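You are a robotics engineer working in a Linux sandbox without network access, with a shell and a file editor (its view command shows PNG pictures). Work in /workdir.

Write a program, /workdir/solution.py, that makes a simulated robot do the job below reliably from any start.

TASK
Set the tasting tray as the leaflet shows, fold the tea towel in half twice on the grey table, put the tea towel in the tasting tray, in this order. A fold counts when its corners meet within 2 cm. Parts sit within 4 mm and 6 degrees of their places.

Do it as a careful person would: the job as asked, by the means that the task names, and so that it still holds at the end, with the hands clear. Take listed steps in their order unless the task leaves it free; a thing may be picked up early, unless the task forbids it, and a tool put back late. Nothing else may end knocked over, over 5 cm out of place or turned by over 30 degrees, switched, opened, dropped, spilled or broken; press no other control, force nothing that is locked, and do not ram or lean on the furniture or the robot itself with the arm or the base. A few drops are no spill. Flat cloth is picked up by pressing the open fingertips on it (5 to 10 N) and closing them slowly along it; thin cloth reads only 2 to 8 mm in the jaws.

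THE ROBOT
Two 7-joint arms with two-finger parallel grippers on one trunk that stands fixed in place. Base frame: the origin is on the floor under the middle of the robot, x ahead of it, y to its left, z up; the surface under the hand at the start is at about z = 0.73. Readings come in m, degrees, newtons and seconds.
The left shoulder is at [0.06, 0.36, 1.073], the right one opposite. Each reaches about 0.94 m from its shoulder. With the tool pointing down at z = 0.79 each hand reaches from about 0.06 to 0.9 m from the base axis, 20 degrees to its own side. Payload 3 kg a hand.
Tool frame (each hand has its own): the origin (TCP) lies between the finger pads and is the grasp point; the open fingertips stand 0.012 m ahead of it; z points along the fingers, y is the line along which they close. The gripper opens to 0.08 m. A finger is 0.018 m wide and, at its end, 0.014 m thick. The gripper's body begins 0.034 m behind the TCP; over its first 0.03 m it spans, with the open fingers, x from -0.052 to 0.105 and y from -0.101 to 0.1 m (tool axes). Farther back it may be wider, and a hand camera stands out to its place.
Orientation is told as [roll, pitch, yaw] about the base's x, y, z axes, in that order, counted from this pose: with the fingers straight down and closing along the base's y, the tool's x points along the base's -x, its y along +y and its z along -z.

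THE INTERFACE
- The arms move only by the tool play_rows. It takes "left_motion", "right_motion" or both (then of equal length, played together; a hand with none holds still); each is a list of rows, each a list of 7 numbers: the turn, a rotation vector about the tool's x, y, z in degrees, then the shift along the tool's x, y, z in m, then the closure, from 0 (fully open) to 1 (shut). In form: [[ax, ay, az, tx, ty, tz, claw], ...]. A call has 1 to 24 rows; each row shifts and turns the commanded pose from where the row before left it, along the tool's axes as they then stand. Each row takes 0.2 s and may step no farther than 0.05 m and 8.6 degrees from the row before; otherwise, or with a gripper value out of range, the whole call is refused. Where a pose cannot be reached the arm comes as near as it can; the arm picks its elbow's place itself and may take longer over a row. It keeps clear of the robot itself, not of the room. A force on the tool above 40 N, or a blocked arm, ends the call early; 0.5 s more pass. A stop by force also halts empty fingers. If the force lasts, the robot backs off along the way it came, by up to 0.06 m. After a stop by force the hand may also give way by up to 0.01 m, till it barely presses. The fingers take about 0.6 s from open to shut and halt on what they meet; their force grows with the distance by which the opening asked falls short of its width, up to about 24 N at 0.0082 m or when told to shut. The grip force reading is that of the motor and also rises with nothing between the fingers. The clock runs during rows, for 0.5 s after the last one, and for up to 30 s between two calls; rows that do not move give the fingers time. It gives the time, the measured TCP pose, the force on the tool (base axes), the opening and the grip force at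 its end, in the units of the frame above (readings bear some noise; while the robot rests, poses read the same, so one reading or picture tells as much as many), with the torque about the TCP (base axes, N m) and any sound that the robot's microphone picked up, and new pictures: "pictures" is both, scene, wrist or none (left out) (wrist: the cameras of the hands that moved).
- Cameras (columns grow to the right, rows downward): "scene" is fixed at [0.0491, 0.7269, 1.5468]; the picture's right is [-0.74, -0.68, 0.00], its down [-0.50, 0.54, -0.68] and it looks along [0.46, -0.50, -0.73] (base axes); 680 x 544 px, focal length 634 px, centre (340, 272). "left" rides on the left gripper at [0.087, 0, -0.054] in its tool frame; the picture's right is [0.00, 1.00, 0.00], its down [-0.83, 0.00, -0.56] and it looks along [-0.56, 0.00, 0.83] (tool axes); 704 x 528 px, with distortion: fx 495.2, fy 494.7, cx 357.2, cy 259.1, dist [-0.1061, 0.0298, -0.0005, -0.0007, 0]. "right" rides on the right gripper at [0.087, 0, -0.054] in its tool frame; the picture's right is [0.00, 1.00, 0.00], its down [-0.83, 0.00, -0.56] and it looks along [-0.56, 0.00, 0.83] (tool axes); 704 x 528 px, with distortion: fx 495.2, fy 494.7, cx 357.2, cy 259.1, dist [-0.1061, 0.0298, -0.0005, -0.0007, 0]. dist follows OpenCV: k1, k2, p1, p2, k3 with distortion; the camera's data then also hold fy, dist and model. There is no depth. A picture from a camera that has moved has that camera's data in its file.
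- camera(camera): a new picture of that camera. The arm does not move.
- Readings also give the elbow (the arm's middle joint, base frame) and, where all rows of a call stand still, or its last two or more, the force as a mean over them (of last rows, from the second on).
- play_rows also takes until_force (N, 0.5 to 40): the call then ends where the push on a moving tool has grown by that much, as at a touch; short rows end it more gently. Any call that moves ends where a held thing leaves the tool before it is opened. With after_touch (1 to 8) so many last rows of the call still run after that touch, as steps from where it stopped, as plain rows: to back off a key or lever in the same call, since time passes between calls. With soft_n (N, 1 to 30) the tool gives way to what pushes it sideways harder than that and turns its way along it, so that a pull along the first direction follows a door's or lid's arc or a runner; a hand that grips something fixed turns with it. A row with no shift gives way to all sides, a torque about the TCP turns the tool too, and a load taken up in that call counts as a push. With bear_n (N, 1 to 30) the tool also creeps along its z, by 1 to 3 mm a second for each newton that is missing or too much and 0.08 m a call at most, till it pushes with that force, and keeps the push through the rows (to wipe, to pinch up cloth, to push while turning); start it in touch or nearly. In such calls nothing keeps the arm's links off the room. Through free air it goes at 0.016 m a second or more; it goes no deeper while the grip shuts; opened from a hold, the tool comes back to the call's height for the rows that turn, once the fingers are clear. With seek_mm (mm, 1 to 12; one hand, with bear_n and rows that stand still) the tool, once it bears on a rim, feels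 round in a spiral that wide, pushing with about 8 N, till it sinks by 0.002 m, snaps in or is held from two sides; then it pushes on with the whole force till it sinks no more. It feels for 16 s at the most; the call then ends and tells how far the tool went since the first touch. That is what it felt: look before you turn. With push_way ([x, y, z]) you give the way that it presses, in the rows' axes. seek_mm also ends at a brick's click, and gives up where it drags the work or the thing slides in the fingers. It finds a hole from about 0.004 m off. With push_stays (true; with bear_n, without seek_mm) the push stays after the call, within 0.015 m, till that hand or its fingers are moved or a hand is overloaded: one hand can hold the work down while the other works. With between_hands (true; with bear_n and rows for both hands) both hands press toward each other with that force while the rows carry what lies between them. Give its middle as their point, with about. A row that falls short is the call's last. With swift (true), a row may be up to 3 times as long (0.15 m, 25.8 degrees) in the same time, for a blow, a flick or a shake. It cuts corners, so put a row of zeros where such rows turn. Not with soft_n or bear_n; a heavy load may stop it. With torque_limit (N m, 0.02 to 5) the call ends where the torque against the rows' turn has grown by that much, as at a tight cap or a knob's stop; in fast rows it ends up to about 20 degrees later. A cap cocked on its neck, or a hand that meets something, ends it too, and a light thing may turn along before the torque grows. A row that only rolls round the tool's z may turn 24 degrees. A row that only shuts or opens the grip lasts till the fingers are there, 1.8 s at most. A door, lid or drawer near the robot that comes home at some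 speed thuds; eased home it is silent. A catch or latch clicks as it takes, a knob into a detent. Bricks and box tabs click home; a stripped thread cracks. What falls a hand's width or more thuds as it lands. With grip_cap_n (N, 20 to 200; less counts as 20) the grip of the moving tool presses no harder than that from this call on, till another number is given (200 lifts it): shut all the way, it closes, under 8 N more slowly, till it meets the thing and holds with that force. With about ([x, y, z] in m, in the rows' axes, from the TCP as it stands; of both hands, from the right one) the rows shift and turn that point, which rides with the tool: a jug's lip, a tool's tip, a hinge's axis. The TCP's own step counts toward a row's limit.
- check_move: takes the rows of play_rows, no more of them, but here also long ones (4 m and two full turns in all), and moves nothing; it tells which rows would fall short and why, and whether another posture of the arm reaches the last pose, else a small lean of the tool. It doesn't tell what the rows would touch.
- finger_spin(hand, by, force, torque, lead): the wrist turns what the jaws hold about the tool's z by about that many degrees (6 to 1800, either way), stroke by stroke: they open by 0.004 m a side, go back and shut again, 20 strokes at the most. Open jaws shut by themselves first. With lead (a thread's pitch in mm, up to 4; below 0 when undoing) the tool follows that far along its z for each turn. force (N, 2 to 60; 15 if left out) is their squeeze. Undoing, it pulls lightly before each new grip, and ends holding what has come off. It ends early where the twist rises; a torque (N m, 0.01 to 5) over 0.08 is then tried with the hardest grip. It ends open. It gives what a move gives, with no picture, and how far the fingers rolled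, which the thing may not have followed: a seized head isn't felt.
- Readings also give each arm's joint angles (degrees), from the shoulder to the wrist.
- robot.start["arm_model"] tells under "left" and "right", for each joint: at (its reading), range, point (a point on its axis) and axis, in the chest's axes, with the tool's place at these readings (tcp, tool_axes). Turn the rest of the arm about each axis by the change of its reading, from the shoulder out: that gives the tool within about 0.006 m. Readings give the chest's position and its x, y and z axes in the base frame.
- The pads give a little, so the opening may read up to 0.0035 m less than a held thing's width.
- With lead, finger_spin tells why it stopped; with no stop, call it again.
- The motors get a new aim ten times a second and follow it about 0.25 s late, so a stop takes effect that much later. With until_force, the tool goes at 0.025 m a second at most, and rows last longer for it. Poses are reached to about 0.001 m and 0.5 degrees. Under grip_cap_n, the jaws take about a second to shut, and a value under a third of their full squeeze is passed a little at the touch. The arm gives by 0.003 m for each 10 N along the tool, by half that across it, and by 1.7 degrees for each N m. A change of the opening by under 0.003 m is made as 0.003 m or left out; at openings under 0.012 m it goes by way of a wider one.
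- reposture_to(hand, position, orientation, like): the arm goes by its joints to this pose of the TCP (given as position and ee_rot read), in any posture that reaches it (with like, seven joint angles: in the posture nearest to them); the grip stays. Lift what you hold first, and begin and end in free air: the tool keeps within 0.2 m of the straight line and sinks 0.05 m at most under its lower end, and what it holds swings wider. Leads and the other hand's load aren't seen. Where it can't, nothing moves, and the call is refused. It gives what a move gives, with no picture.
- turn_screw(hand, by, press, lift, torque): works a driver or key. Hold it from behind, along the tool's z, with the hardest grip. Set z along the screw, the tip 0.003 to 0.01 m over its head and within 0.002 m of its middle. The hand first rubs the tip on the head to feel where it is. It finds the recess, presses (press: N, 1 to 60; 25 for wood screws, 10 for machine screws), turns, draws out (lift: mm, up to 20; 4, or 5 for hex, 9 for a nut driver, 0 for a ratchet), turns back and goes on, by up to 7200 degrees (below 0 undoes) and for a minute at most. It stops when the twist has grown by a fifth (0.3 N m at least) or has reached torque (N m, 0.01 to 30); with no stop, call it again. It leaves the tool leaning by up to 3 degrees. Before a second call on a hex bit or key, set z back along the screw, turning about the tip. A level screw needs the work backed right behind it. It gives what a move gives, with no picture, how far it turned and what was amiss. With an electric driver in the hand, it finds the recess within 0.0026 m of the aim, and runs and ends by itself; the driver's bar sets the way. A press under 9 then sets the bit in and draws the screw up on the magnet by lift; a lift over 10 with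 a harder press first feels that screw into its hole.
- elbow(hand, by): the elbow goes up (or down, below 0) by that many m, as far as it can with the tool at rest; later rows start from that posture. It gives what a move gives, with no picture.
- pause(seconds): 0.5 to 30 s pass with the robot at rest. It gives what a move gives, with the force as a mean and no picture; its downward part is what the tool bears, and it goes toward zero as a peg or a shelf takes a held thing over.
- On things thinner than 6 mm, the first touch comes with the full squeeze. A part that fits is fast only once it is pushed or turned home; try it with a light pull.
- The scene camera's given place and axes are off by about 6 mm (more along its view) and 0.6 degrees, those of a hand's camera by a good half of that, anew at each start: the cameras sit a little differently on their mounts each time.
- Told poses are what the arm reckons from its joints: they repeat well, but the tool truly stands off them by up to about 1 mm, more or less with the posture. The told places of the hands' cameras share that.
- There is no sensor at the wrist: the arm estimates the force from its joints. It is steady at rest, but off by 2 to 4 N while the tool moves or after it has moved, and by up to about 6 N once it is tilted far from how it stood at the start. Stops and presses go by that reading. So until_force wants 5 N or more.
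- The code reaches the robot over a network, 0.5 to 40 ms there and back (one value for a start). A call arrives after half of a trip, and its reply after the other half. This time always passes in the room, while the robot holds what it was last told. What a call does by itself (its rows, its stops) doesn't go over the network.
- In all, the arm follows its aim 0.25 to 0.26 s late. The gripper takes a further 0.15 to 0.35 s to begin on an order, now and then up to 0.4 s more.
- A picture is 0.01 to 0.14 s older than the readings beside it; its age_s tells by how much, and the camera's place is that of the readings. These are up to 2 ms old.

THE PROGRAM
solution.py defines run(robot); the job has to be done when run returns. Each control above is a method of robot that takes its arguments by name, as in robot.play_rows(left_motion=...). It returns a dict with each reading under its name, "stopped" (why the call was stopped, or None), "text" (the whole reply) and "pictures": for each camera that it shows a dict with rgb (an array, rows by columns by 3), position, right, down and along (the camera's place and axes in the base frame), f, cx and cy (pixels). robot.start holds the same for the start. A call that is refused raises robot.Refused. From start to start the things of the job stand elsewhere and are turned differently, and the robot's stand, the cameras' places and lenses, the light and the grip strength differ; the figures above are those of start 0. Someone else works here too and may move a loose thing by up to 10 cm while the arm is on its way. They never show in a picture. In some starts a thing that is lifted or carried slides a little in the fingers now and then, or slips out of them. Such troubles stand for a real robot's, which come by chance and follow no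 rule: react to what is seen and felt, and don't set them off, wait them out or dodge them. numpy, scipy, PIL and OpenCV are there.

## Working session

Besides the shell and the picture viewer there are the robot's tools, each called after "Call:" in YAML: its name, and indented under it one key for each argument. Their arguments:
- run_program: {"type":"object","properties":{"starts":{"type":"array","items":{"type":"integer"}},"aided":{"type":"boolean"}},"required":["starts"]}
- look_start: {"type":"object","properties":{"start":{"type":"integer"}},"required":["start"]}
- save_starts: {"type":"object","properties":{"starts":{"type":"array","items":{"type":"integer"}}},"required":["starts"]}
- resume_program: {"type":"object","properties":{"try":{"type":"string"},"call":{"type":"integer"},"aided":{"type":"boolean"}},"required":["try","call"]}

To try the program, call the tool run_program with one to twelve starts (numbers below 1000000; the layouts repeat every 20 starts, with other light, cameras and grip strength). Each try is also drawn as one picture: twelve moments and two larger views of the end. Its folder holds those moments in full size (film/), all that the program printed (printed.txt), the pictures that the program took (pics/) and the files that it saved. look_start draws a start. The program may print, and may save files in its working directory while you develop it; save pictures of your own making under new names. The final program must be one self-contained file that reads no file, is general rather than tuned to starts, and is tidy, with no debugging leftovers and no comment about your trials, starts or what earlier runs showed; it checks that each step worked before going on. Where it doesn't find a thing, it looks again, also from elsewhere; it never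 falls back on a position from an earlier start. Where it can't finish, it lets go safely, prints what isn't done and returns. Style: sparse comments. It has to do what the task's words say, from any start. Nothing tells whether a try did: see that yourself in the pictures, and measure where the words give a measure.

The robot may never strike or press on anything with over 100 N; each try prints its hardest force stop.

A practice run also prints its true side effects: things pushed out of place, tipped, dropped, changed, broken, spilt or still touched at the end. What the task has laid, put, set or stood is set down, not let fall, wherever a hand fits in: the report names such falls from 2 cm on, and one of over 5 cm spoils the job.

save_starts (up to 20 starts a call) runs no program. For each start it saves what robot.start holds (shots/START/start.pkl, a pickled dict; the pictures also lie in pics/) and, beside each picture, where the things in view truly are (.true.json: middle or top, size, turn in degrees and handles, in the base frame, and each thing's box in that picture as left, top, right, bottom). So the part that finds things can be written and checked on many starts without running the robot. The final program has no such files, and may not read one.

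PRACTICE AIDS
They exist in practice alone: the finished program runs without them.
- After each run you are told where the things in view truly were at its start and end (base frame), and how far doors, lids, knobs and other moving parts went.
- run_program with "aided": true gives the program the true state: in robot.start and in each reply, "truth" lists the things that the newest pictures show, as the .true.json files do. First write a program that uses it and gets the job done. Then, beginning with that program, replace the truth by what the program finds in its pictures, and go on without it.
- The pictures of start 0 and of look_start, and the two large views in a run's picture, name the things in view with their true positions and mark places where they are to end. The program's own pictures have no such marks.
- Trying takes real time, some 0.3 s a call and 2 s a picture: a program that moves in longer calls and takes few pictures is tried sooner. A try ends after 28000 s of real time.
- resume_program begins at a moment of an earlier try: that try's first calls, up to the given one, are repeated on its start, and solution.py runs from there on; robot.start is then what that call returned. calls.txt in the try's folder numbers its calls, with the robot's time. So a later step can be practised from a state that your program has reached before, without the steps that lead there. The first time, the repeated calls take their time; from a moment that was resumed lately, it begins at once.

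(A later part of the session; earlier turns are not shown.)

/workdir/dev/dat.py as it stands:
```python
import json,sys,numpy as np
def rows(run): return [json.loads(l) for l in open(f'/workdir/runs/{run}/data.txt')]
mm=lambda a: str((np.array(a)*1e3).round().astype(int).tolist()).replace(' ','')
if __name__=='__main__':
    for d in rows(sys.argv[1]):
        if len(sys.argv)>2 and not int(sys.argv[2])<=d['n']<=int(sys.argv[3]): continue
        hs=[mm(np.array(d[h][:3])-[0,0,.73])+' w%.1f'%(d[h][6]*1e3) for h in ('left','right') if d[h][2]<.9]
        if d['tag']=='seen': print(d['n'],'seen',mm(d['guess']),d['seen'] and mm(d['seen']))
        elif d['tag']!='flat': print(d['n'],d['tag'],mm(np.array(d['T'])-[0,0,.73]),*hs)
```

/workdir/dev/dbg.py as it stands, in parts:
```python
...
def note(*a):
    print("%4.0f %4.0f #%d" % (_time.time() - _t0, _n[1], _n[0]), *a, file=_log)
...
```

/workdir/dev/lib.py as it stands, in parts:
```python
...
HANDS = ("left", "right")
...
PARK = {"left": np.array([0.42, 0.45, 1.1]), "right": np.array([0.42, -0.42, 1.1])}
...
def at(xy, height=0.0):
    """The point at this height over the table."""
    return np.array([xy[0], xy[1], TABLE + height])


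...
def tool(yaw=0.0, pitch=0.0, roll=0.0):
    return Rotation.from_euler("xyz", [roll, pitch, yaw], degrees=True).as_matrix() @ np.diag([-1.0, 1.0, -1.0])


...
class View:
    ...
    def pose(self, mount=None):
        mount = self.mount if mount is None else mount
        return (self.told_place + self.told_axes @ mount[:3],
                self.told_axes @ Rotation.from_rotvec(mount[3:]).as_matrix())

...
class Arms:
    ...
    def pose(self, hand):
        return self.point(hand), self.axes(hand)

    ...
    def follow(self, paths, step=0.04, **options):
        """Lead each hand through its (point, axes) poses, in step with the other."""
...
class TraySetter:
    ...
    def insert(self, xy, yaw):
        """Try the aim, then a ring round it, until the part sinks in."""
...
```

```bash
cd /workdir; grep -v 'mount\|edge' runs/045_start3/log.txt | sed 's/T\[\[.*\]\] o/o/; s/\[\[.*\]\]$//' | cut -c1-150 | sed -n 6,30p; python3 dev/dat.py 045_start3 20 100
```

```text
  18  499 #18    press left 15.3 [ 0.2 -1.2 -0.3] [-0.1, -0.3, -42.1] [-0.08 -0.04 -0.14] [0.1, -0.02, -0.14]
  26  506 #22 LOOK 0 area 0.1264 True [292. 440. 276. 430.] rag 9 o0.97 S527/527 
  26  506 #22   flat [0.004 0.003 0.001 0.001] [-7.  1.] 0.01 0.01
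  32  517 #28    press left 14.1 [-0.8  2.3  7.6] [-0.2, -0.1, 1.2] [-0.28  0.11  0.07] [-0.13, 0.0, 0.1]
  35  519 #30    press right 14.1 [-3.4 -0.1  4.9] [-0.1, -0.4, 1.7] [-0.05  0.07  0.12] [-0.04, -0.04, 0.02]
  43  524 #33   pinched [0.0023, 0.0026]
  49  528 #35 TROUBLE a hand fell short with the towel
  60  543 #44 LOOK 1 area 0.0906 True [290. 315. 299. 299.] rag 11 o0.69 S406/406 
  65  551 #48    press left 14.2 [0.6 0.6 5.6] [0.2, -0.1, -44.6] [-0.01 -0.12 -0.11] [-0.06, 0.18, 0.06]
  70  556 #51   pinched [0.0023]
 102  572 #59   tail [515. 306.] 0.217 o0.21 S151/151
 107  574 #62   tail [516. 304.] 0.218 o0.21 S151/151
 116  581 #65   tip left [516. 304.] 122 -46
 123  588 #69    press left 15.4 [-0.4 -0.4  6.1] [0.4, 0.0, -46.7] [ 0.    0.01 -0.06] [0.01, -0.36, 0.01]
 136  597 #72   pinched [0.0063]
 176  615 #81   tail [474. 258.] 0.268 o0.22 S265/265
 182  617 #84   tail [474. 257.] 0.269 o0.22 S265/265
 197  624 #87   tip left [474. 257.] 82 -73
 205  630 #91    press left 14.5 [0.7 1.1 3.8] [0.0, 0.1, -73.2] [0.01 0.01 0.03] [0.13, 0.1, 0.1]
 216  636 #94   pinched [0.0033]
 251  654 #102   tail [515. 245.] 0.277 o0.32 S278/277
 256  656 #105   tail [515. 245.] 0.277 o0.32 S278/277
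 268  666 #110 LOOK 0 area 0.0421 True [116. 295. 111. 303.] rag 35 o0.33 S347/341 
 268  666 #110   tip left [507. 243.] 97 -70
 272  674 #114    press left 14.0 [-0.7 -0.6  4.9] [0.3, 0.2, -69.3] [ 0.06 -0.01  0.1 ] [0.14, -0.25, -0.1]
22 look [[378,320,7],[661,334,15],[694,-102,7],[415,-109,16]]
34 held [[382,320,8],[663,329,15],[693,-56,3],[411,-72,12]] [431,-42,34] w2.3 [666,-35,31] w2.6
44 look [[395,234,8],[675,240,15],[692,-43,3],[416,-72,9]]
54 hang [[483,-108,382],[509,-152,387],[530,-207,315],[509,-228,306]]
76 hang [[476,-78,211],[494,-165,199],[534,-138,554],[483,-137,561]]
97 hang [[565,-153,338],[523,-143,567],[529,-70,226],[509,-126,143]]
```

```bash
cd /workdir; grep '^#3[1-6] ' runs/045_start3/trace.txt | cut -c1-520
```

```text
#31 521.9 play_rows L[10 [ 0.  24.9 -0.1] c1.00] p[ 0.4311 -0.0428  0.7445] r[-0.5 -0.3  1.3] f[ 0.7 -0.5  3.4] w0.0023 g34 R[10 [-0.1 24.7 -0. ] c1.00] p[ 0.668  -0.0358  0.7441] r[ 0.  -0.5  1.8] f[-0.8 -3.2  5.8] w0.0026 g34 {} 
#32 522.6 play_rows L[1 [0. 0. 0.] c1.00] p[ 0.4311 -0.0428  0.7445] r[-0.5 -0.3  1.3] f[ 0.9 -0.4  3.6] w0.0023 g35 R[1 [0. 0. 0.] c1.00] p[ 0.668  -0.0358  0.7441] r[ 0.  -0.5  1.8] f[-1.  -3.3  6.3] w0.0026 g34 {} 
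#33 524.2 play_rows L[5 [ -0.1  -0.2 -20. ] c1.00] p[ 0.4309 -0.0421  0.764 ] r[-0.5 -0.3  1.2] f[ 0.1 -0.1  0.8] w0.0023 g34 R[5 [ -0.2   0.  -20. ] c1.00] p[ 0.6665 -0.0351  0.7607] r[ 0.  -0.4  1.9] f[-0.9 -0.1 -0.2] w0.0026 g34 {} 
#34 524.2 camera {'camera': 'scene'} 
#35 527.5 play_rows L[14 [  -0.6   -1.  -382. ] c1.00] p[ 0.4316 -0.0427  0.908 ] r[ 0.2 -0.1  0.4] f[ 0.1 -0.6 -0.1] w0.0023 g34 R[14 [  -0.8    0.  -385.3] c1.00] p[ 0.667  -0.0351  0.9253] r[-0.2 -0.1 -0.1] f[-0.8  0.3 -1.8] w0.0026 g34 {'swift': False}  left hand out of reach, approached as far as the arm can: row 6 (row 6: the arm would meet the other arm; short by 0.019 m and 0.0 degrees)
#36 529.1 play_rows L[5 [  0.1  -0.2 118. ] c1.00] p[ 0.4311 -0.0427  0.7902] r[-0.2  0.3  0.4] f[ 0.4 -1.   2. ] w0.0023 g34 R[5 [  0.1   0.3 135.3] c1.00] p[ 0.6671 -0.034   0.7906] r[ 0.1 -0.2  0.1] f[-0.4  1.5  1.3] w0.0026 g34 {} 
```

```bash
cd /workdir; cat > dev/k1.py <<'E'
def run(robot):
    A = Arms(robot)
    A.follow({h: [(PARK[h], tool())] for h in HANDS})
    def check(paths):
        rows = {}
        for h, path in paths.items():
            last, rows[h + "_motion"] = A.pose(h), []
            for p, r in path:
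                rows[h + "_motion"].append([*Rotation.from_matrix(last[1].T @ r).as_rotvec(degrees=True).tolist(), *((p - last[0]) @ last[1]).tolist(), 1.0])
                last = (p, r)
        return robot.check_move(**rows)
    r = check({"left": [(at((.43, -.04), .3), tool())], "right": [(at((.667, -.04), .3), tool())]})
    note(r)
    for near in (.215, .315, .415, .465):
      for far_hand in HANDS:
        for tilt in (0, 1, 2):
          s = ""
          for y in (-.25, -.15, -.05, .05, .15, .3):
            for z in (.014, .2, .41):
                paths = {}
                for h in HANDS:
                    sg = 1 if h == "left" else -1
                    x = near + (.29 if h == far_hand else .05)
                    ax = tool(0, 0, -sg * 20) if tilt == 1 else tool(0, 15 if h == far_hand else -15) if tilt == 2 else tool()
                    paths[h] = [(at((x, y + sg * .25), max(z, .1)), ax), (at((x, y), z), ax)]
                t = check(paths)["text"]
                s += "X" if "other arm" in t else "r" if "short" in t and "row 2" in t else "."
            s += " "
          note(near, far_hand.ljust(5), tilt, s)
E
./mk dev/dbg.py dev/k1.py
```

```text
(no output)
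```

Call:
run_program:
  starts: [16]
  aided: true

```text
start 16: the program ran to its end; ended at 3 s after 434 calls; force stops 0; side effects: none; picture: runs/046_start16/film.png
truly, at the start (base frame, m): tasting cup middle [0.611, -0.022, 0.763], turned -112.0 degrees; infuser basket middle [0.639, -0.155, 0.757], turned 88.0 degrees; cup lid middle [0.737, -0.21, 0.743], turned 174.0 degrees; sand timer middle [0.731, -0.034, 0.772], turned 45.0 degrees; leaf caddy middle [0.529, -0.06, 0.753], turned -123.0 degrees; caddy lid middle [0.523, -0.197, 0.742], turned 136.0 degrees; tea towel middle [0.662, 0.213, 0.751], its own corners [[0.523, 0.188, 0.748], [0.612, 0.166, 0.731], [0.805, 0.265, 0.731], [0.673, 0.159, 0.755]], 22% lying open; grey table top [0.78, -0.035, 0.73], turned -90.0 degrees; tasting tray top [0.743, -0.365, 0.736], turned -90.0 degrees; tasting tray middle [0.695, -0.365, 0.744], turned -90.0 degrees
truly, at the end (base frame, m): tasting cup middle [0.611, -0.022, 0.763], turned -112.0 degrees; infuser basket middle [0.639, -0.155, 0.757], turned 88.0 degrees; cup lid middle [0.737, -0.21, 0.743], turned 174.0 degrees; sand timer middle [0.731, -0.034, 0.772], turned 45.0 degrees; leaf caddy middle [0.529, -0.06, 0.753], turned -123.0 degrees; caddy lid middle [0.523, -0.197, 0.742], turned 136.0 degrees; tea towel middle [0.662, 0.213, 0.751], its own corners [[0.523, 0.188, 0.748], [0.612, 0.166, 0.731], [0.805, 0.265, 0.731], [0.673, 0.159, 0.755]], 22% lying open; grey table top [0.78, -0.035, 0.73], turned -90.0 degrees; tasting tray top [0.743, -0.365, 0.736], turned -90.0 degrees; tasting tray middle [0.695, -0.365, 0.744], turned -90.0 degrees
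```

```bash
cd /workdir; cut -c1-700 runs/046_start16/log.txt; python3 -c "
import sys; sys.path.insert(0,'dev')
from lib import *
print(tool(0,15)[:,2], tool(0,0,-20)[:,2])"
```

```text
   2    0 #0 {'stopped': None, 'text': 'left hand would fall short: row 1 (row 1: the arm would meet the other arm; short by 0.031 m and 0.0 degrees; another posture of the arm reaches the last pose)', 'left hand would fall short': 'row 1 (row 1: the arm would meet the other arm; short by 0.031 m and 0.0 degrees; another posture of the arm reaches the last pose)', 'truth': [{'name': 'tasting cup', 'centre': [0.611, -0.022, 0.763], 'size': [0.059, 0.058, 0.066], 'yaw': -112.0, 'tilt': 0, 'foot_top_z': [0.73, 0.796]}, {'name': 'infuser basket', 'centre': [0.639, -0.155, 0.757], 'size': [0.059, 0.058, 0.055], 'yaw': 88.0, 'tilt': 0, 'foot_top_z': [0.73, 0.785]}, {'name': 'cup lid', 'centre': [0
   8    0 #0 0.215 left  0 .r. ... ... ... ... ... 
  13    0 #0 0.215 left  1 rr. ... ... ... ... ... 
  19    0 #0 0.215 left  2 ..r ... ... ... ... r.. 
  28    0 #0 0.215 right 0 ..X .XX r.X ... ... rrr 
  33    0 #0 0.215 right 1 ... ... ... ... ... rr. 
  39    0 #0 0.215 right 2 ... r.. ... ... ... rrr 
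  46    0 #0 0.315 left  0 rrr ... ... ... ... ... 
  51    0 #0 0.315 left  1 ..r ... ... ... ... ... 
  56    0 #0 0.315 left  2 rrr ..r ... ... ... ... 
  64    0 #0 0.315 right 0 ..X .XX ..X ... ... rrr 
  68    0 #0 0.315 right 1 ... ... ... ... ... r.r 
  74    0 #0 0.315 right 2 ..X ... ... ... ..r rrr 
  84    0 #0 0.415 left  0 rrr rrr ..X ... ... ..r 
  89    0 #0 0.415 left  1 rrr ..r ... ... ... ... 
  96    0 #0 0.415 left  2 rr. rrr rrr ..r ... ... 
 112    0 #0 0.415 right 0 .XX .XX XXX ..X rrr rr. 
 117    0 #0 0.415 right 1 ... ... ... ... ..r rrr 
 124    0 #0 0.415 right 2 ..X ..X ..r rrr rrr ... 
 136    0 #0 0.465 left  0 rr. rrr XXr ..X ... r.r 
 141    0 #0 0.465 left  1 rrr rrr ..r ... ... ... 
 150    0 #0 0.465 left  2 ... rr. rr. rr. ... ..X 
 161    0 #0 0.465 right 0 .XX XXX XXX XXr rrr r.. 
 166    0 #0 0.465 right 1 ... ... ... ..r rrr rr. 
 174    0 #0 0.465 right 2 ..X ... rr. rr. rr. ... 
[-0.25881905  0.         -0.96592583] [ 0.         -0.34202014 -0.93969262]
```

```bash
cd /workdir; ls; wc -l src/*.py dev/*.py
```

```text
__pycache__
bak
dev
mk
pics
rs
runs
shots
solution.py
src
start0
view
    75 src/00_head.py
   147 src/10_view.py
   261 src/20_parts.py
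   277 src/30_arms.py
   360 src/40_tray.py
   142 src/50_cloth.py
   415 src/60_towel.py
    53 dev/core.py
     7 dev/crop.py
     9 dev/dat.py
    54 dev/dbg.py
    17 dev/e1.py
    24 dev/e2.py
    26 dev/e3.py
    38 dev/e4.py
    42 dev/e5.py
    10 dev/e6.py
     6 dev/ed.py
    29 dev/k1.py
  1677 dev/lib.py
    35 dev/load.py
     1 dev/m.py
    27 dev/mkstates.py
    14 dev/mont.py
    14 dev/pics.py
    15 dev/r1.py
    23 dev/r2.py
    19 dev/states.py
    17 dev/t1.py
    22 dev/t2.py
    22 dev/t3.py
    27 dev/t4.py
    19 dev/t5.py
    38 dev/t6.py
    35 dev/vis0.py
    11 dev/x1.py
     7 dev/x2.py
    26 dev/xa.py
    54 dev/xc.py
  4095 total
```

```bash
cd /workdir; cat src/60_towel.py
```

```text
# ---------------------------------------------------------------- folding the towel

FACING = {"left": -90.0, "right": 90.0}
OUTWARD = {"left": np.array([0.0, 1.0]), "right": np.array([0.0, -1.0])}


def sides(corners):
    """Lengths of the left, far, right and near side."""
    return np.linalg.norm(np.roll(corners, -1, 0) - corners, axis=1)


class TowelFolder:
    def __init__(self, bench):
        self.bench, self.arms = bench, bench.arms
        self.folds = 0
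        self.spreads = 0
        self.strokes = 0
        self.tips_tried = 0
        self.place = bench.tray.spot(0.13, 0.5)
        self.home = min((np.array([self.near + x + SHORT / 2, self.right + y + LONG / 2])
                         for x in np.arange(0.03, 0.11, 0.015) for y in np.arange(0.1, 0.25, 0.035)), key=self.effort)

    # The free part of the table: from its near edge to the leaflet, and leftwards from the tray.
    @property
    def near(self):
        edge = self.bench.near_edge
        return edge[0] + edge[1] * (self.right + 0.3) if edge else self.bench.tray.row[0] - 0.09

    @property
    def far(self):
        feet = [self.bench.leaflet_x(self.right + y) for y in (0.05, 0.45)] if self.bench.leaflet else []
        return min(feet + [self.near + 0.42])

    @property
    def right(self):
        return max(self.bench.tray.spot(ahead, 0.105)[1] for ahead in (-0.04, 0.32))

    @property
    def lane(self):
        return float(np.clip(0.52, self.near + 0.15, self.far - 0.17))

    def posture(self, hand, point, yaw, level=False):
        """(cost, axes) with the least lean that the arm needs here; level keeps both fingertips equally high."""
        body = hand_points(0.05)
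        body = body[body[:, 2] < -0.03]
        best = (np.inf, None)
        for lean in range(0, 41 if level else 76, 5):
            if lean / 40 > best[0]:
                break
            for bearing in ((90, -90) if level else range(0, 360, 30)) if lean else (0,):
                axes = Rotation.from_rotvec(np.radians(lean) * np.r_[way(yaw + bearing), 0]).as_matrix() @ tool(yaw)
                effort = strain(hand, point, axes)
                cost = lean / (15 if level else 40) + effort ** 2 + 10 * max(0.0, effort - 0.7)
                if cost < best[0]:
                    points = body @ axes.T + point
                    cost += 10 * ramp(min(self.bench.room(points), points[:, 2].min() - TABLE), 0.01, -0.01)
                    best = min(best, (cost, axes), key=lambda b: b[0])
        return best

    def effort(self, middle):
        """How hard the arms find it to fold the towel with its middle here."""
        spots = [("left", -0.13, 0.205, -90), ("right", -0.13, -0.205, 90), ("left", -0.125, -0.16, 0), ("right", 0.125, -0.16, 0)]
        return 0.1 * middle[1] + sum(self.posture(hand, at(middle + [x, y], 0.013), yaw, True)[0] ** 2 for hand, x, y, yaw in spots)

    def yaw(self, hand):
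        return heading(self.arms.axes(hand)[:, 1]) - 90

    def holding(self, hand):
        return self.arms.opening[hand] == 0 and 0.0008 < self.arms.width(hand) < 0.025

    def lead(self, paths, yaws, step=0.03):
        """Carry the towel along straight legs."""
        poses = {hand: [] for hand in paths}
        last = {hand: self.arms.point(hand) for hand in paths}
        for goals in zip(*paths.values()):
            count = int(max(np.linalg.norm(goal - last[hand]) for hand, goal in zip(paths, goals)) / 0.2) + 1
            for hand, goal in zip(paths, goals):
                points = np.linspace(last[hand], goal, count + 1)[1:]
                poses[hand] += [(p, self.posture(hand, p, yaws[hand])[1]) for p in points]
                last[hand] = goal
        self.carry(poses, step)

    def carry(self, poses, step):
        stopped = self.arms.follow(poses, step, swift=step > 0.05)
        if stopped or not all(map(self.holding, poses)):
            raise Trouble(f"the towel was not carried through ({stopped})")
        if any(np.linalg.norm(self.arms.point(hand) - path[-1][0]) > 0.02 for hand, path in poses.items()):
            raise Trouble("a hand fell short with the towel")

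    def press(self, hand, depth):
        """Feel down for the cloth and press on it."""
        arms = self.arms
        free = np.array(arms.now[hand + "_torque"])
        if not arms.move(hand, at(arms.point(hand), 0.004), step=0.004, until_force=8):
            raise Trouble("the fingers did not reach the towel")
        arms.shift([hand], -depth * UP)
        note("   press", hand, round((arms.point(hand)[2] - TABLE) * 1e3, 1), arms.force(hand), arms.now[hand + "_ee_rot"], free, arms.now[hand + "_torque"])

    def pinch(self, grips, opening=0.05, pile=0.012, depth=0.0022, still=(0.0, 0.0)):
        """Pinch up the cloth with each hand at its (xy, yaw); pile is how high it may lie there."""
        arms = self.arms
        for hand, (xy, yaw) in grips.items():
            arms.opening[hand] = opening
            axes = self.posture(hand, at(xy, 0.013), yaw, True)[1]
            self.bench.travel(hand, at(xy, pile + 0.05), axes, step=0.048)
            arms.move(hand, at(xy, pile + 0.018), axes, 0.02)
        for hand in grips:
            self.press(hand, depth)
        for _ in range(3):
            rows = int(max(map(arms.width, grips)) / 0.005) + 1 if np.any(still) else 3
            if not arms.grip(list(grips), 0.0, rows, np.r_[still, 0]):
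                break
            note("  halted", [arms.width(h) for h in grips])
        arms.grip(list(grips), 0.0)
        arms.shift(list(grips), 0.02 * UP, 0.005)
        note("  pinched", [arms.width(h) for h in grips])
        if not all(map(self.holding, grips)):
            raise Trouble("the towel is not in the fingers")

    def unpinch(self, hands, opening, still, depth=0.0022):
        """Press on the cloth and open, which draws the pinched ridge flat again."""
        arms = self.arms
        for hand in hands:
            self.press(hand, depth)
        rec(self, "pressed")
        for _ in range(3):
            if not arms.grip(hands, opening, int((opening - min(map(arms.width, hands))) / 0.005) + 1, np.r_[still, 0]):
                break
            note("  halted", [arms.width(h) for h in hands])
        arms.grip(hands, opening)
        rec(self, "opened")
        arms.shift(hands, 0.07 * UP, 0.015)

    def pinch_tip(self, hand, tip):
        self.tips_tried += 1
        xy = tip.point + 0.02 * tip.inward
        turns = (0, 180) if tip.angle < 65 and self.tips_tried % 5 else (45, 135, -45, -135)
        yaw = min((wrap(heading(tip.inward) + turn) for turn in turns),
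                  key=lambda y: self.posture(hand, at(xy, 0.013), y, True)[0] + abs(y - FACING[hand] / 2) / 200)
        note("  tip", hand, (tip.point * 1e3).round(), round(tip.angle), round(yaw))
        self.pinch({hand: (xy, yaw)}, pile=0.035)

    def let_go(self, hands, onward=None):
        """Open; with onward, the fingers first stroke that way, which unrolls the held edge."""
        arms = self.arms
        onward = onward if np.any(onward) else None
        arms.grip(hands, 0.04 if onward is None else 0.02)
        if onward is not None:
            arms.shift(hands, np.r_[0.04 * onward, 0.002], 0.01)
        arms.follow({h: [(p, self.posture(h, p, self.yaw(h))[1])]
                     for h in hands for p in [arms.point(h) + 0.07 * UP]}, 0.02)

    def cloth_at(self, hand, xy, distance, yaw=0.0):
        view = self.bench.look_at(hand, at(xy + 0.11 * distance * way(yaw)), distance, yaw)
        return Cloth(view, Grid.around(xy, 0.42, 0.001), self.bench.tray)

    def look(self):
        """The whole towel, with both hands clear of it."""
        bench = self.bench
        elsewhere = [bench.tray.spot(*spot) for spot in ((0.13, 0.5), (0.18, 0.05), (0.2, 0.75), (0.0, 0.3), (0.35, 0.3))]
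        for xy in [self.place] + elsewhere:
            for distance in (0.42 if self.folds == 2 else 0.52, 0.56, 0.62):
                hand, other = HANDS if xy[1] > self.right + 0.03 else HANDS[::-1]
                if dist(self.arms.point(other), PARK[other]) > 0.02:
                    bench.park(other)
                cloth = self.cloth_at(hand, xy, distance)
                if cloth.area < 0.004:
                    break
                self.place = xy = cloth.middle
                if cloth.whole or distance > 0.6:
                    return cloth
        raise Trouble("the towel was not found")

    def fetch(self, cloth):
        """Bring the towel over from the tray's side."""
        self.pinch({"right": (cloth.deepest(), 90.0)}, 0.04, 0.06)
        above = at((self.lane, self.right + 0.3), 0.45)
        self.lead({"right": [at(self.arms.point("right"), 0.45), above, at(above, 0.07)]}, FACING)
        self.let_go(["right"])
        self.place = above[:2]

    def trail(self):
        """Let the towel hang from the left hand and draw it out along the table; the tip of its tail is a corner."""
        start = np.array([self.lane, self.right + 0.07])
        end = start + [0, 0.66]
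        self.lead({"left": [at(self.arms.point("left"), 0.3), at(start + [0, 0.15], 0.58), at(start, 0.58)]}, FACING, 0.045)
        self.arms.wait(1.0)
        rec(self, "hang")
        arc = ((0.16, 0.52), (0.36, 0.43), (0.5, 0.31), (0.6, 0.17), (0.66, 0.04))
        self.lead({"left": [at(start + [0, run], height) for run, height in arc]}, FACING, V["trail"])
        self.place = start + [0, 0.42]
        for along in (0.2, 0.36):
            cloth = self.cloth_at("right", start + [0, along], 0.48, 20)
            tail = cloth.farthest(end)
            note("  tail", (tail.point * 1e3).round(), round(dist(tail.point, end), 3), spy(self))
            if cloth.area > 0.004 and tail.point[1] < start[1] + along + 0.12:
                return tail
        raise Trouble("the towel's tail was not seen")

    def draw(self, span, most):
        """Hang the towel between the hands, pull it straight and lay it down, drawing it towards the robot."""
        arms = self.arms
        self.lead({h: [arms.point(h) + 0.08 * UP] for h in HANDS}, {h: self.yaw(h) for h in HANDS})
        self.lead({h: [at(np.array([self.lane, self.home[1]]) + span / 2 * OUTWARD[h], 0.36)] for h in HANDS}, FACING, 0.04)
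        arms.shift(["left"], np.array([0, most - span, 0]), 0.005, until_force=7)
        span, self.strokes = dist(arms.point("left"), arms.point("right")), 0
        note("  span", round(span, 3), [arms.width(h) for h in HANDS], V["lay"])
        span -= 0.006 + 0.3 * max(0.0, span - LONG)
        middle = max(self.home[1], self.right + 0.115 + span / 2)

        def legs(*places):
            return {h: [at(np.array([x, middle]) + span / 2 * OUTWARD[h], z) for x, z in places] for h in HANDS}

        self.lead(legs((self.far - 0.02, 0.35), (self.far - 0.02, 0.335)), FACING)
        rec(self, "drawn")
        end = max(self.far - 0.37, self.near + 0.045)
        self.lead(legs((self.far - 0.12, 0.26), (end + 0.03, 0.04), (end, 0.02)), FACING, V["lay"])
        self.let_go(list(HANDS), np.array([-1.0, 0.0]) * V["sweep"])
        self.place = np.array([self.near + 0.17, middle])

    def open_out(self, cloth):
        """Take two opposite corners and lay the towel down as two triangles."""
        if self.posture("left", at(cloth.deepest(), 0.013), -90, True)[0] > 4:
            return self.fetch(cloth)
        if self.folds:
            self.pinch({"left": (cloth.deepest(), -45.0)}, 0.035, 0.04)
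        else:
            self.pinch_tip("left", cloth.farthest(cloth.middle + [0.03, 0]))
        self.folds = self.spreads = 0
        for tries_left in (2, 1, 0):
            tail = self.trail()
            length = dist(tail.point, self.arms.point("left"))
            if length > (0.42 if tries_left else 0.33):
                self.pinch_tip("right", tail)
                return self.draw(min(length - 0.04, 0.46), 0.505)
            self.bench.park("right")
            self.let_go(["left"])
            if tries_left:
                self.pinch_tip("left", tail)

    def spread(self, edge):
        """Take the ends of a long edge and lay the towel flat."""
        self.spreads += 1
        right, left = sorted(edge, key=lambda tip: tip.point[1])
        self.pinch({"left": (left.point + 0.021 * left.inward, heading(right.point - left.point)),
                    "right": (right.point + 0.021 * right.inward, heading(left.point - right.point))}, pile=0.025)
        self.draw(min(dist(left.point, right.point), LONG) - 0.05, LONG - 0.012)

    def stroke(self, start, end, depth):
        """Draw the shut fingers over the cloth. Just clear of it they smooth it; pressing, they slide it."""
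        arms = self.arms
        hand = "left" if start[1] > 0.05 else "right"
        yaw = min((wrap(heading(end - start) + turn) for turn in (90, -90)),
                  key=lambda y: sum(self.posture(hand, at(xy, 0.014), y)[0] for xy in (start, end)) + abs(y - FACING[hand] / 2) / 200)
        axes = max((self.posture(hand, at(xy, 0.014), yaw) for xy in (start, end)), key=lambda p: p[0])[1]
        if hand == "right":
            self.bench.park("left")
        arms.opening[hand] = 0.0
        self.bench.travel(hand, at(start, 0.055), axes, step=0.048)
        arms.move(hand, at(start, 0.028), axes, 0.02)
        self.press(hand, depth)
        arms.shift([hand], np.r_[end - start, 0], 0.006)
        arms.shift([hand], 0.06 * UP, 0.02)

    def fold(self, ends, yaws, length, outward, goal):
        """Take an edge near its ends, let the other edge land at goal, lay half the towel behind it and come back over it."""
        arms, hands = self.arms, list(ends)
        flap, opening, inset = V["flap"], V["open"], V["inset"]
        middle = np.mean(list(ends.values()), axis=0)
        side = {h: np.sign((ends[h] - middle) @ normal(outward)) for h in hands}
        first = normal(unit(middle - ends[hands[0]])) * side[hands[0]]
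        self.pinch({h: (ends[h] - (flap + opening / 2) * first - inset * side[h] * normal(first), yaws[h] + wrap(heading(first) - heading(outward)))
                    for h in hands}, opening, depth=V["depth"], still=-first)
        self.folds += 1
        self.place = goal - length / 4 * outward
        rec(self, "held")
        held, span = flap + opening, dist(*(arms.point(h) for h in hands)) / 2 + V["taut"]
        hang, half = length - held + 0.012, length / 2 - held + 0.012

        def legs(*places):
            return {h: [at(goal + run * outward + span * side[h] * normal(outward), z) for run, z in places] for h in hands}

        self.lead({h: [at(arms.point(h), hang + 0.03)] for h in hands}, yaws)
        self.lead(legs((0.05, hang + 0.03), (0.05, hang + 0.015)), yaws)
        rec(self, "hung")
        self.lead(legs((-0.05, hang - 0.05), (-length / 2 - 0.01, half)), yaws, V["land"])
        rec(self, "landed")
        self.lead(legs((-held - 0.3 * half, 0.7 * half + 0.005)), yaws, 0.02)
        rec(self, "sight")
        seen = {}
        for hand in hands:
            guess = goal + (span + inset) * side[hand] * normal(outward)
            cloth = Cloth(arms.look(hand), Grid.around(guess, 0.15, 0.001), self.bench.tray)
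            rough = cloth.outline[((cloth.outline - guess) @ (outward + side[hand] * normal(outward))).argmax()]
            seen[hand] = cloth.corner(rough, -outward, -side[hand] * normal(outward))
            rec(self, "seen", False, hand=hand, guess=guess, seen=seen[hand])
            if seen[hand] is None or dist(seen[hand], guess) > 0.08:
                note("NOT SEEN", hand); seen[hand] = guess
        middle = np.mean(list(seen.values()), axis=0)
        last = normal(unit(middle - seen[hands[0]])) * side[hands[0]]
        poses = {}
        for hand in hands:
            xy = middle - held * last + span * side[hand] * normal(last)
            axes = self.posture(hand, at(xy, 0.013), yaws[hand] + wrap(heading(last) - heading(outward)), True)[1]
            poses[hand] = [(at(xy + V["over"] * last, 0.04), axes), (at(xy, 0.022), axes)]
        self.carry(poses, 0.012)
        rec(self, "over")
        self.unpinch(hands, opening + 0.003, -last, V["depth"])

    def fold_across(self, corners):
        """The short edges come together."""
        rec(self, "flat", False, corners=corners, V=V)
        self.fold({"left": corners[3], "right": corners[2]}, {"left": 0.0, "right": 0.0}, LONG, np.array([0.0, -1.0]),
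                  np.array([self.home[0], max(self.right + 0.13, -0.08)]))

    def fold_along(self, corners):
        """The near and the far edge come together."""
        self.fold({"left": corners[0], "right": corners[3]}, FACING, SHORT, np.array([-1.0, 0.0]),
                  np.array([np.clip(0.42, self.near + 0.07, self.far - 0.25), corners[:, 1].mean()]))

    def put_in_tray(self, corners):
        """Carry it by its open end, where the fingers keep the corners together, and lay it in lengthwise."""
        arms, tray = self.arms, self.bench.tray
        inward = unit(corners[0] + corners[1] - corners[2] - corners[3])
        xy = corners[2] + V["at3"] * normal(inward) + (V["open3"] / 2 - 0.009) * inward
        self.bench.park("left")
        self.pinch({"right": (xy, heading(inward) - 90)}, V["open3"], 0.025, 0.003, inward)
        rec(self, "held")
        self.lead({"right": [at(xy + 0.17 * inward, height) for height in (0.2, 0.29)]}, {"right": heading(inward) - 90}, 0.02)
        self.place = tray.spot(0.18, 0)
        self.lead({"right": [at(tray.spot(ahead, 0.07 - V["at3"]), height) for ahead, height in ((0.14, 0.29), (0.085, 0.21), (0.262, 0.034))]},
                  {"right": tray.yaw + 90}, 0.018)
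        rec(self, "laid")
        if V["rel3"] == "P":
            self.press("right", 0.002)
            arms.grip(["right"], 0.06, 4)
        else:
            self.press("right", -0.004)
            arms.grip(["right"], 0.05, 3)
            rec(self, "opened")
            arms.shift(["right"], np.r_[0.015 * way(tray.yaw), 0], 0.006)
        arms.shift(["right"], 0.06 * UP, 0.02)

    def begin_folding(self, cloth, corners):
        """The flat towel is folded once it lies in easy reach with its corners down."""
        middle = corners.mean(0)
        curls = [np.linalg.norm(cloth.outline - corner, axis=1).min() for corner in corners]
        k = int(np.argmax(curls))
        note("  flat", np.round(curls, 3), ((middle - self.home) * 1e3).round(), round(self.effort(middle), 2), round(self.effort(self.home), 2))
        if corners[:, 0].min() < self.near + 0.005 or self.effort(middle) > 1.3 * self.effort(self.home) + 1:
            grasp = middle + 0.11 * unit(self.home - middle)
            self.stroke(grasp, grasp + self.home - middle, 0.0005)
            self.place = self.home
        elif curls[k] > 0.012 and self.strokes < 3:
            inward = unit(unit(corners[k - 1] - corners[k]) + unit(corners[k - 3] - corners[k]))
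            self.stroke(corners[k] + 0.06 * inward, corners[k] - 0.015 * inward, -0.002)
        else:
            self.fold_across(corners)
        self.strokes += 1

    def is_rectangle(self, cloth, corners, width, length, slack, ragged):
        turn = heading(corners[0] + corners[1] - corners[2] - corners[3]) - 90
        return (cloth.whole and abs(turn) < 20 and cloth.raggedness(corners) < ragged
                and np.abs(sides(corners) - [width, length] * 2).max() < slack)

    def step(self):
        """Look, and do what the towel's shape calls for; returns whether it lies folded in the tray."""
        cloth = self.look()
        corners = cloth.corners()
        note("LOOK", self.folds, "area %.4f" % cloth.area, cloth.whole, (sides(corners) * 1e3).round(), "rag %.0f" % (cloth.raggedness(corners) * 1e3), spy(self, False), (corners * 1e3).round().astype(int).tolist())
        rec(self, "look", False, corners=corners, folds=self.folds, area=cloth.area, rag=cloth.raggedness(corners))
        if self.folds == 2 and self.bench.tray.gap(cloth.middle) < -0.05:
            return True
        if self.folds == 2 and V["carry"] and self.is_rectangle(cloth, corners, SHORT / 2, LONG / 2, 0.05, 0.04):
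            self.put_in_tray(corners)
        elif self.folds == 1 and self.is_rectangle(cloth, corners, SHORT, LONG / 2, 0.04, 0.04):
            self.fold_along(corners)
        elif self.is_rectangle(cloth, corners, SHORT, LONG, 0.022, 0.026) and self.strokes < 7:
            self.folds = 0
            self.begin_folding(cloth, corners)
        elif not self.folds and self.spreads < 3 and cloth.long_edge():
            self.spread(cloth.long_edge())
        else:
            self.open_out(cloth)
        return False

    def recover(self):
        """Lower what is held onto the table and get the hands clear."""
        arms = self.arms
        held = [hand for hand in HANDS if self.holding(hand)]
        for hand in held:
            xy = arms.point(hand)[:2]
            if len(held) == 1 and arms.point(hand)[2] > TABLE + 0.1:
                xy = np.array([self.lane, np.clip(xy[1], self.right + 0.2, self.right + 0.55)])
                arms.move(hand, np.r_[xy, arms.point(hand)[2]], self.posture(hand, np.r_[xy, arms.point(hand)[2]], FACING[hand])[1])
            self.place = xy
        if held:
            arms.follow({h: [(p, self.posture(h, p, self.yaw(h))[1])] for h in held
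                         for p in [at(arms.point(h), min(arms.point(h)[2] - TABLE, 0.06))]}, 0.03)
        low = [hand for hand in HANDS if arms.point(hand)[2] < TABLE + 0.1]
        if low:
            self.let_go(low)
        for hand in HANDS:
            arms.untangle(hand)

    def run(self):
        for _ in range(40):
            try:
                if self.step():
                    return
            except Trouble as trouble:
                note("TROUBLE", trouble)
                self.recover()
        raise Trouble("the towel could not be folded")
```

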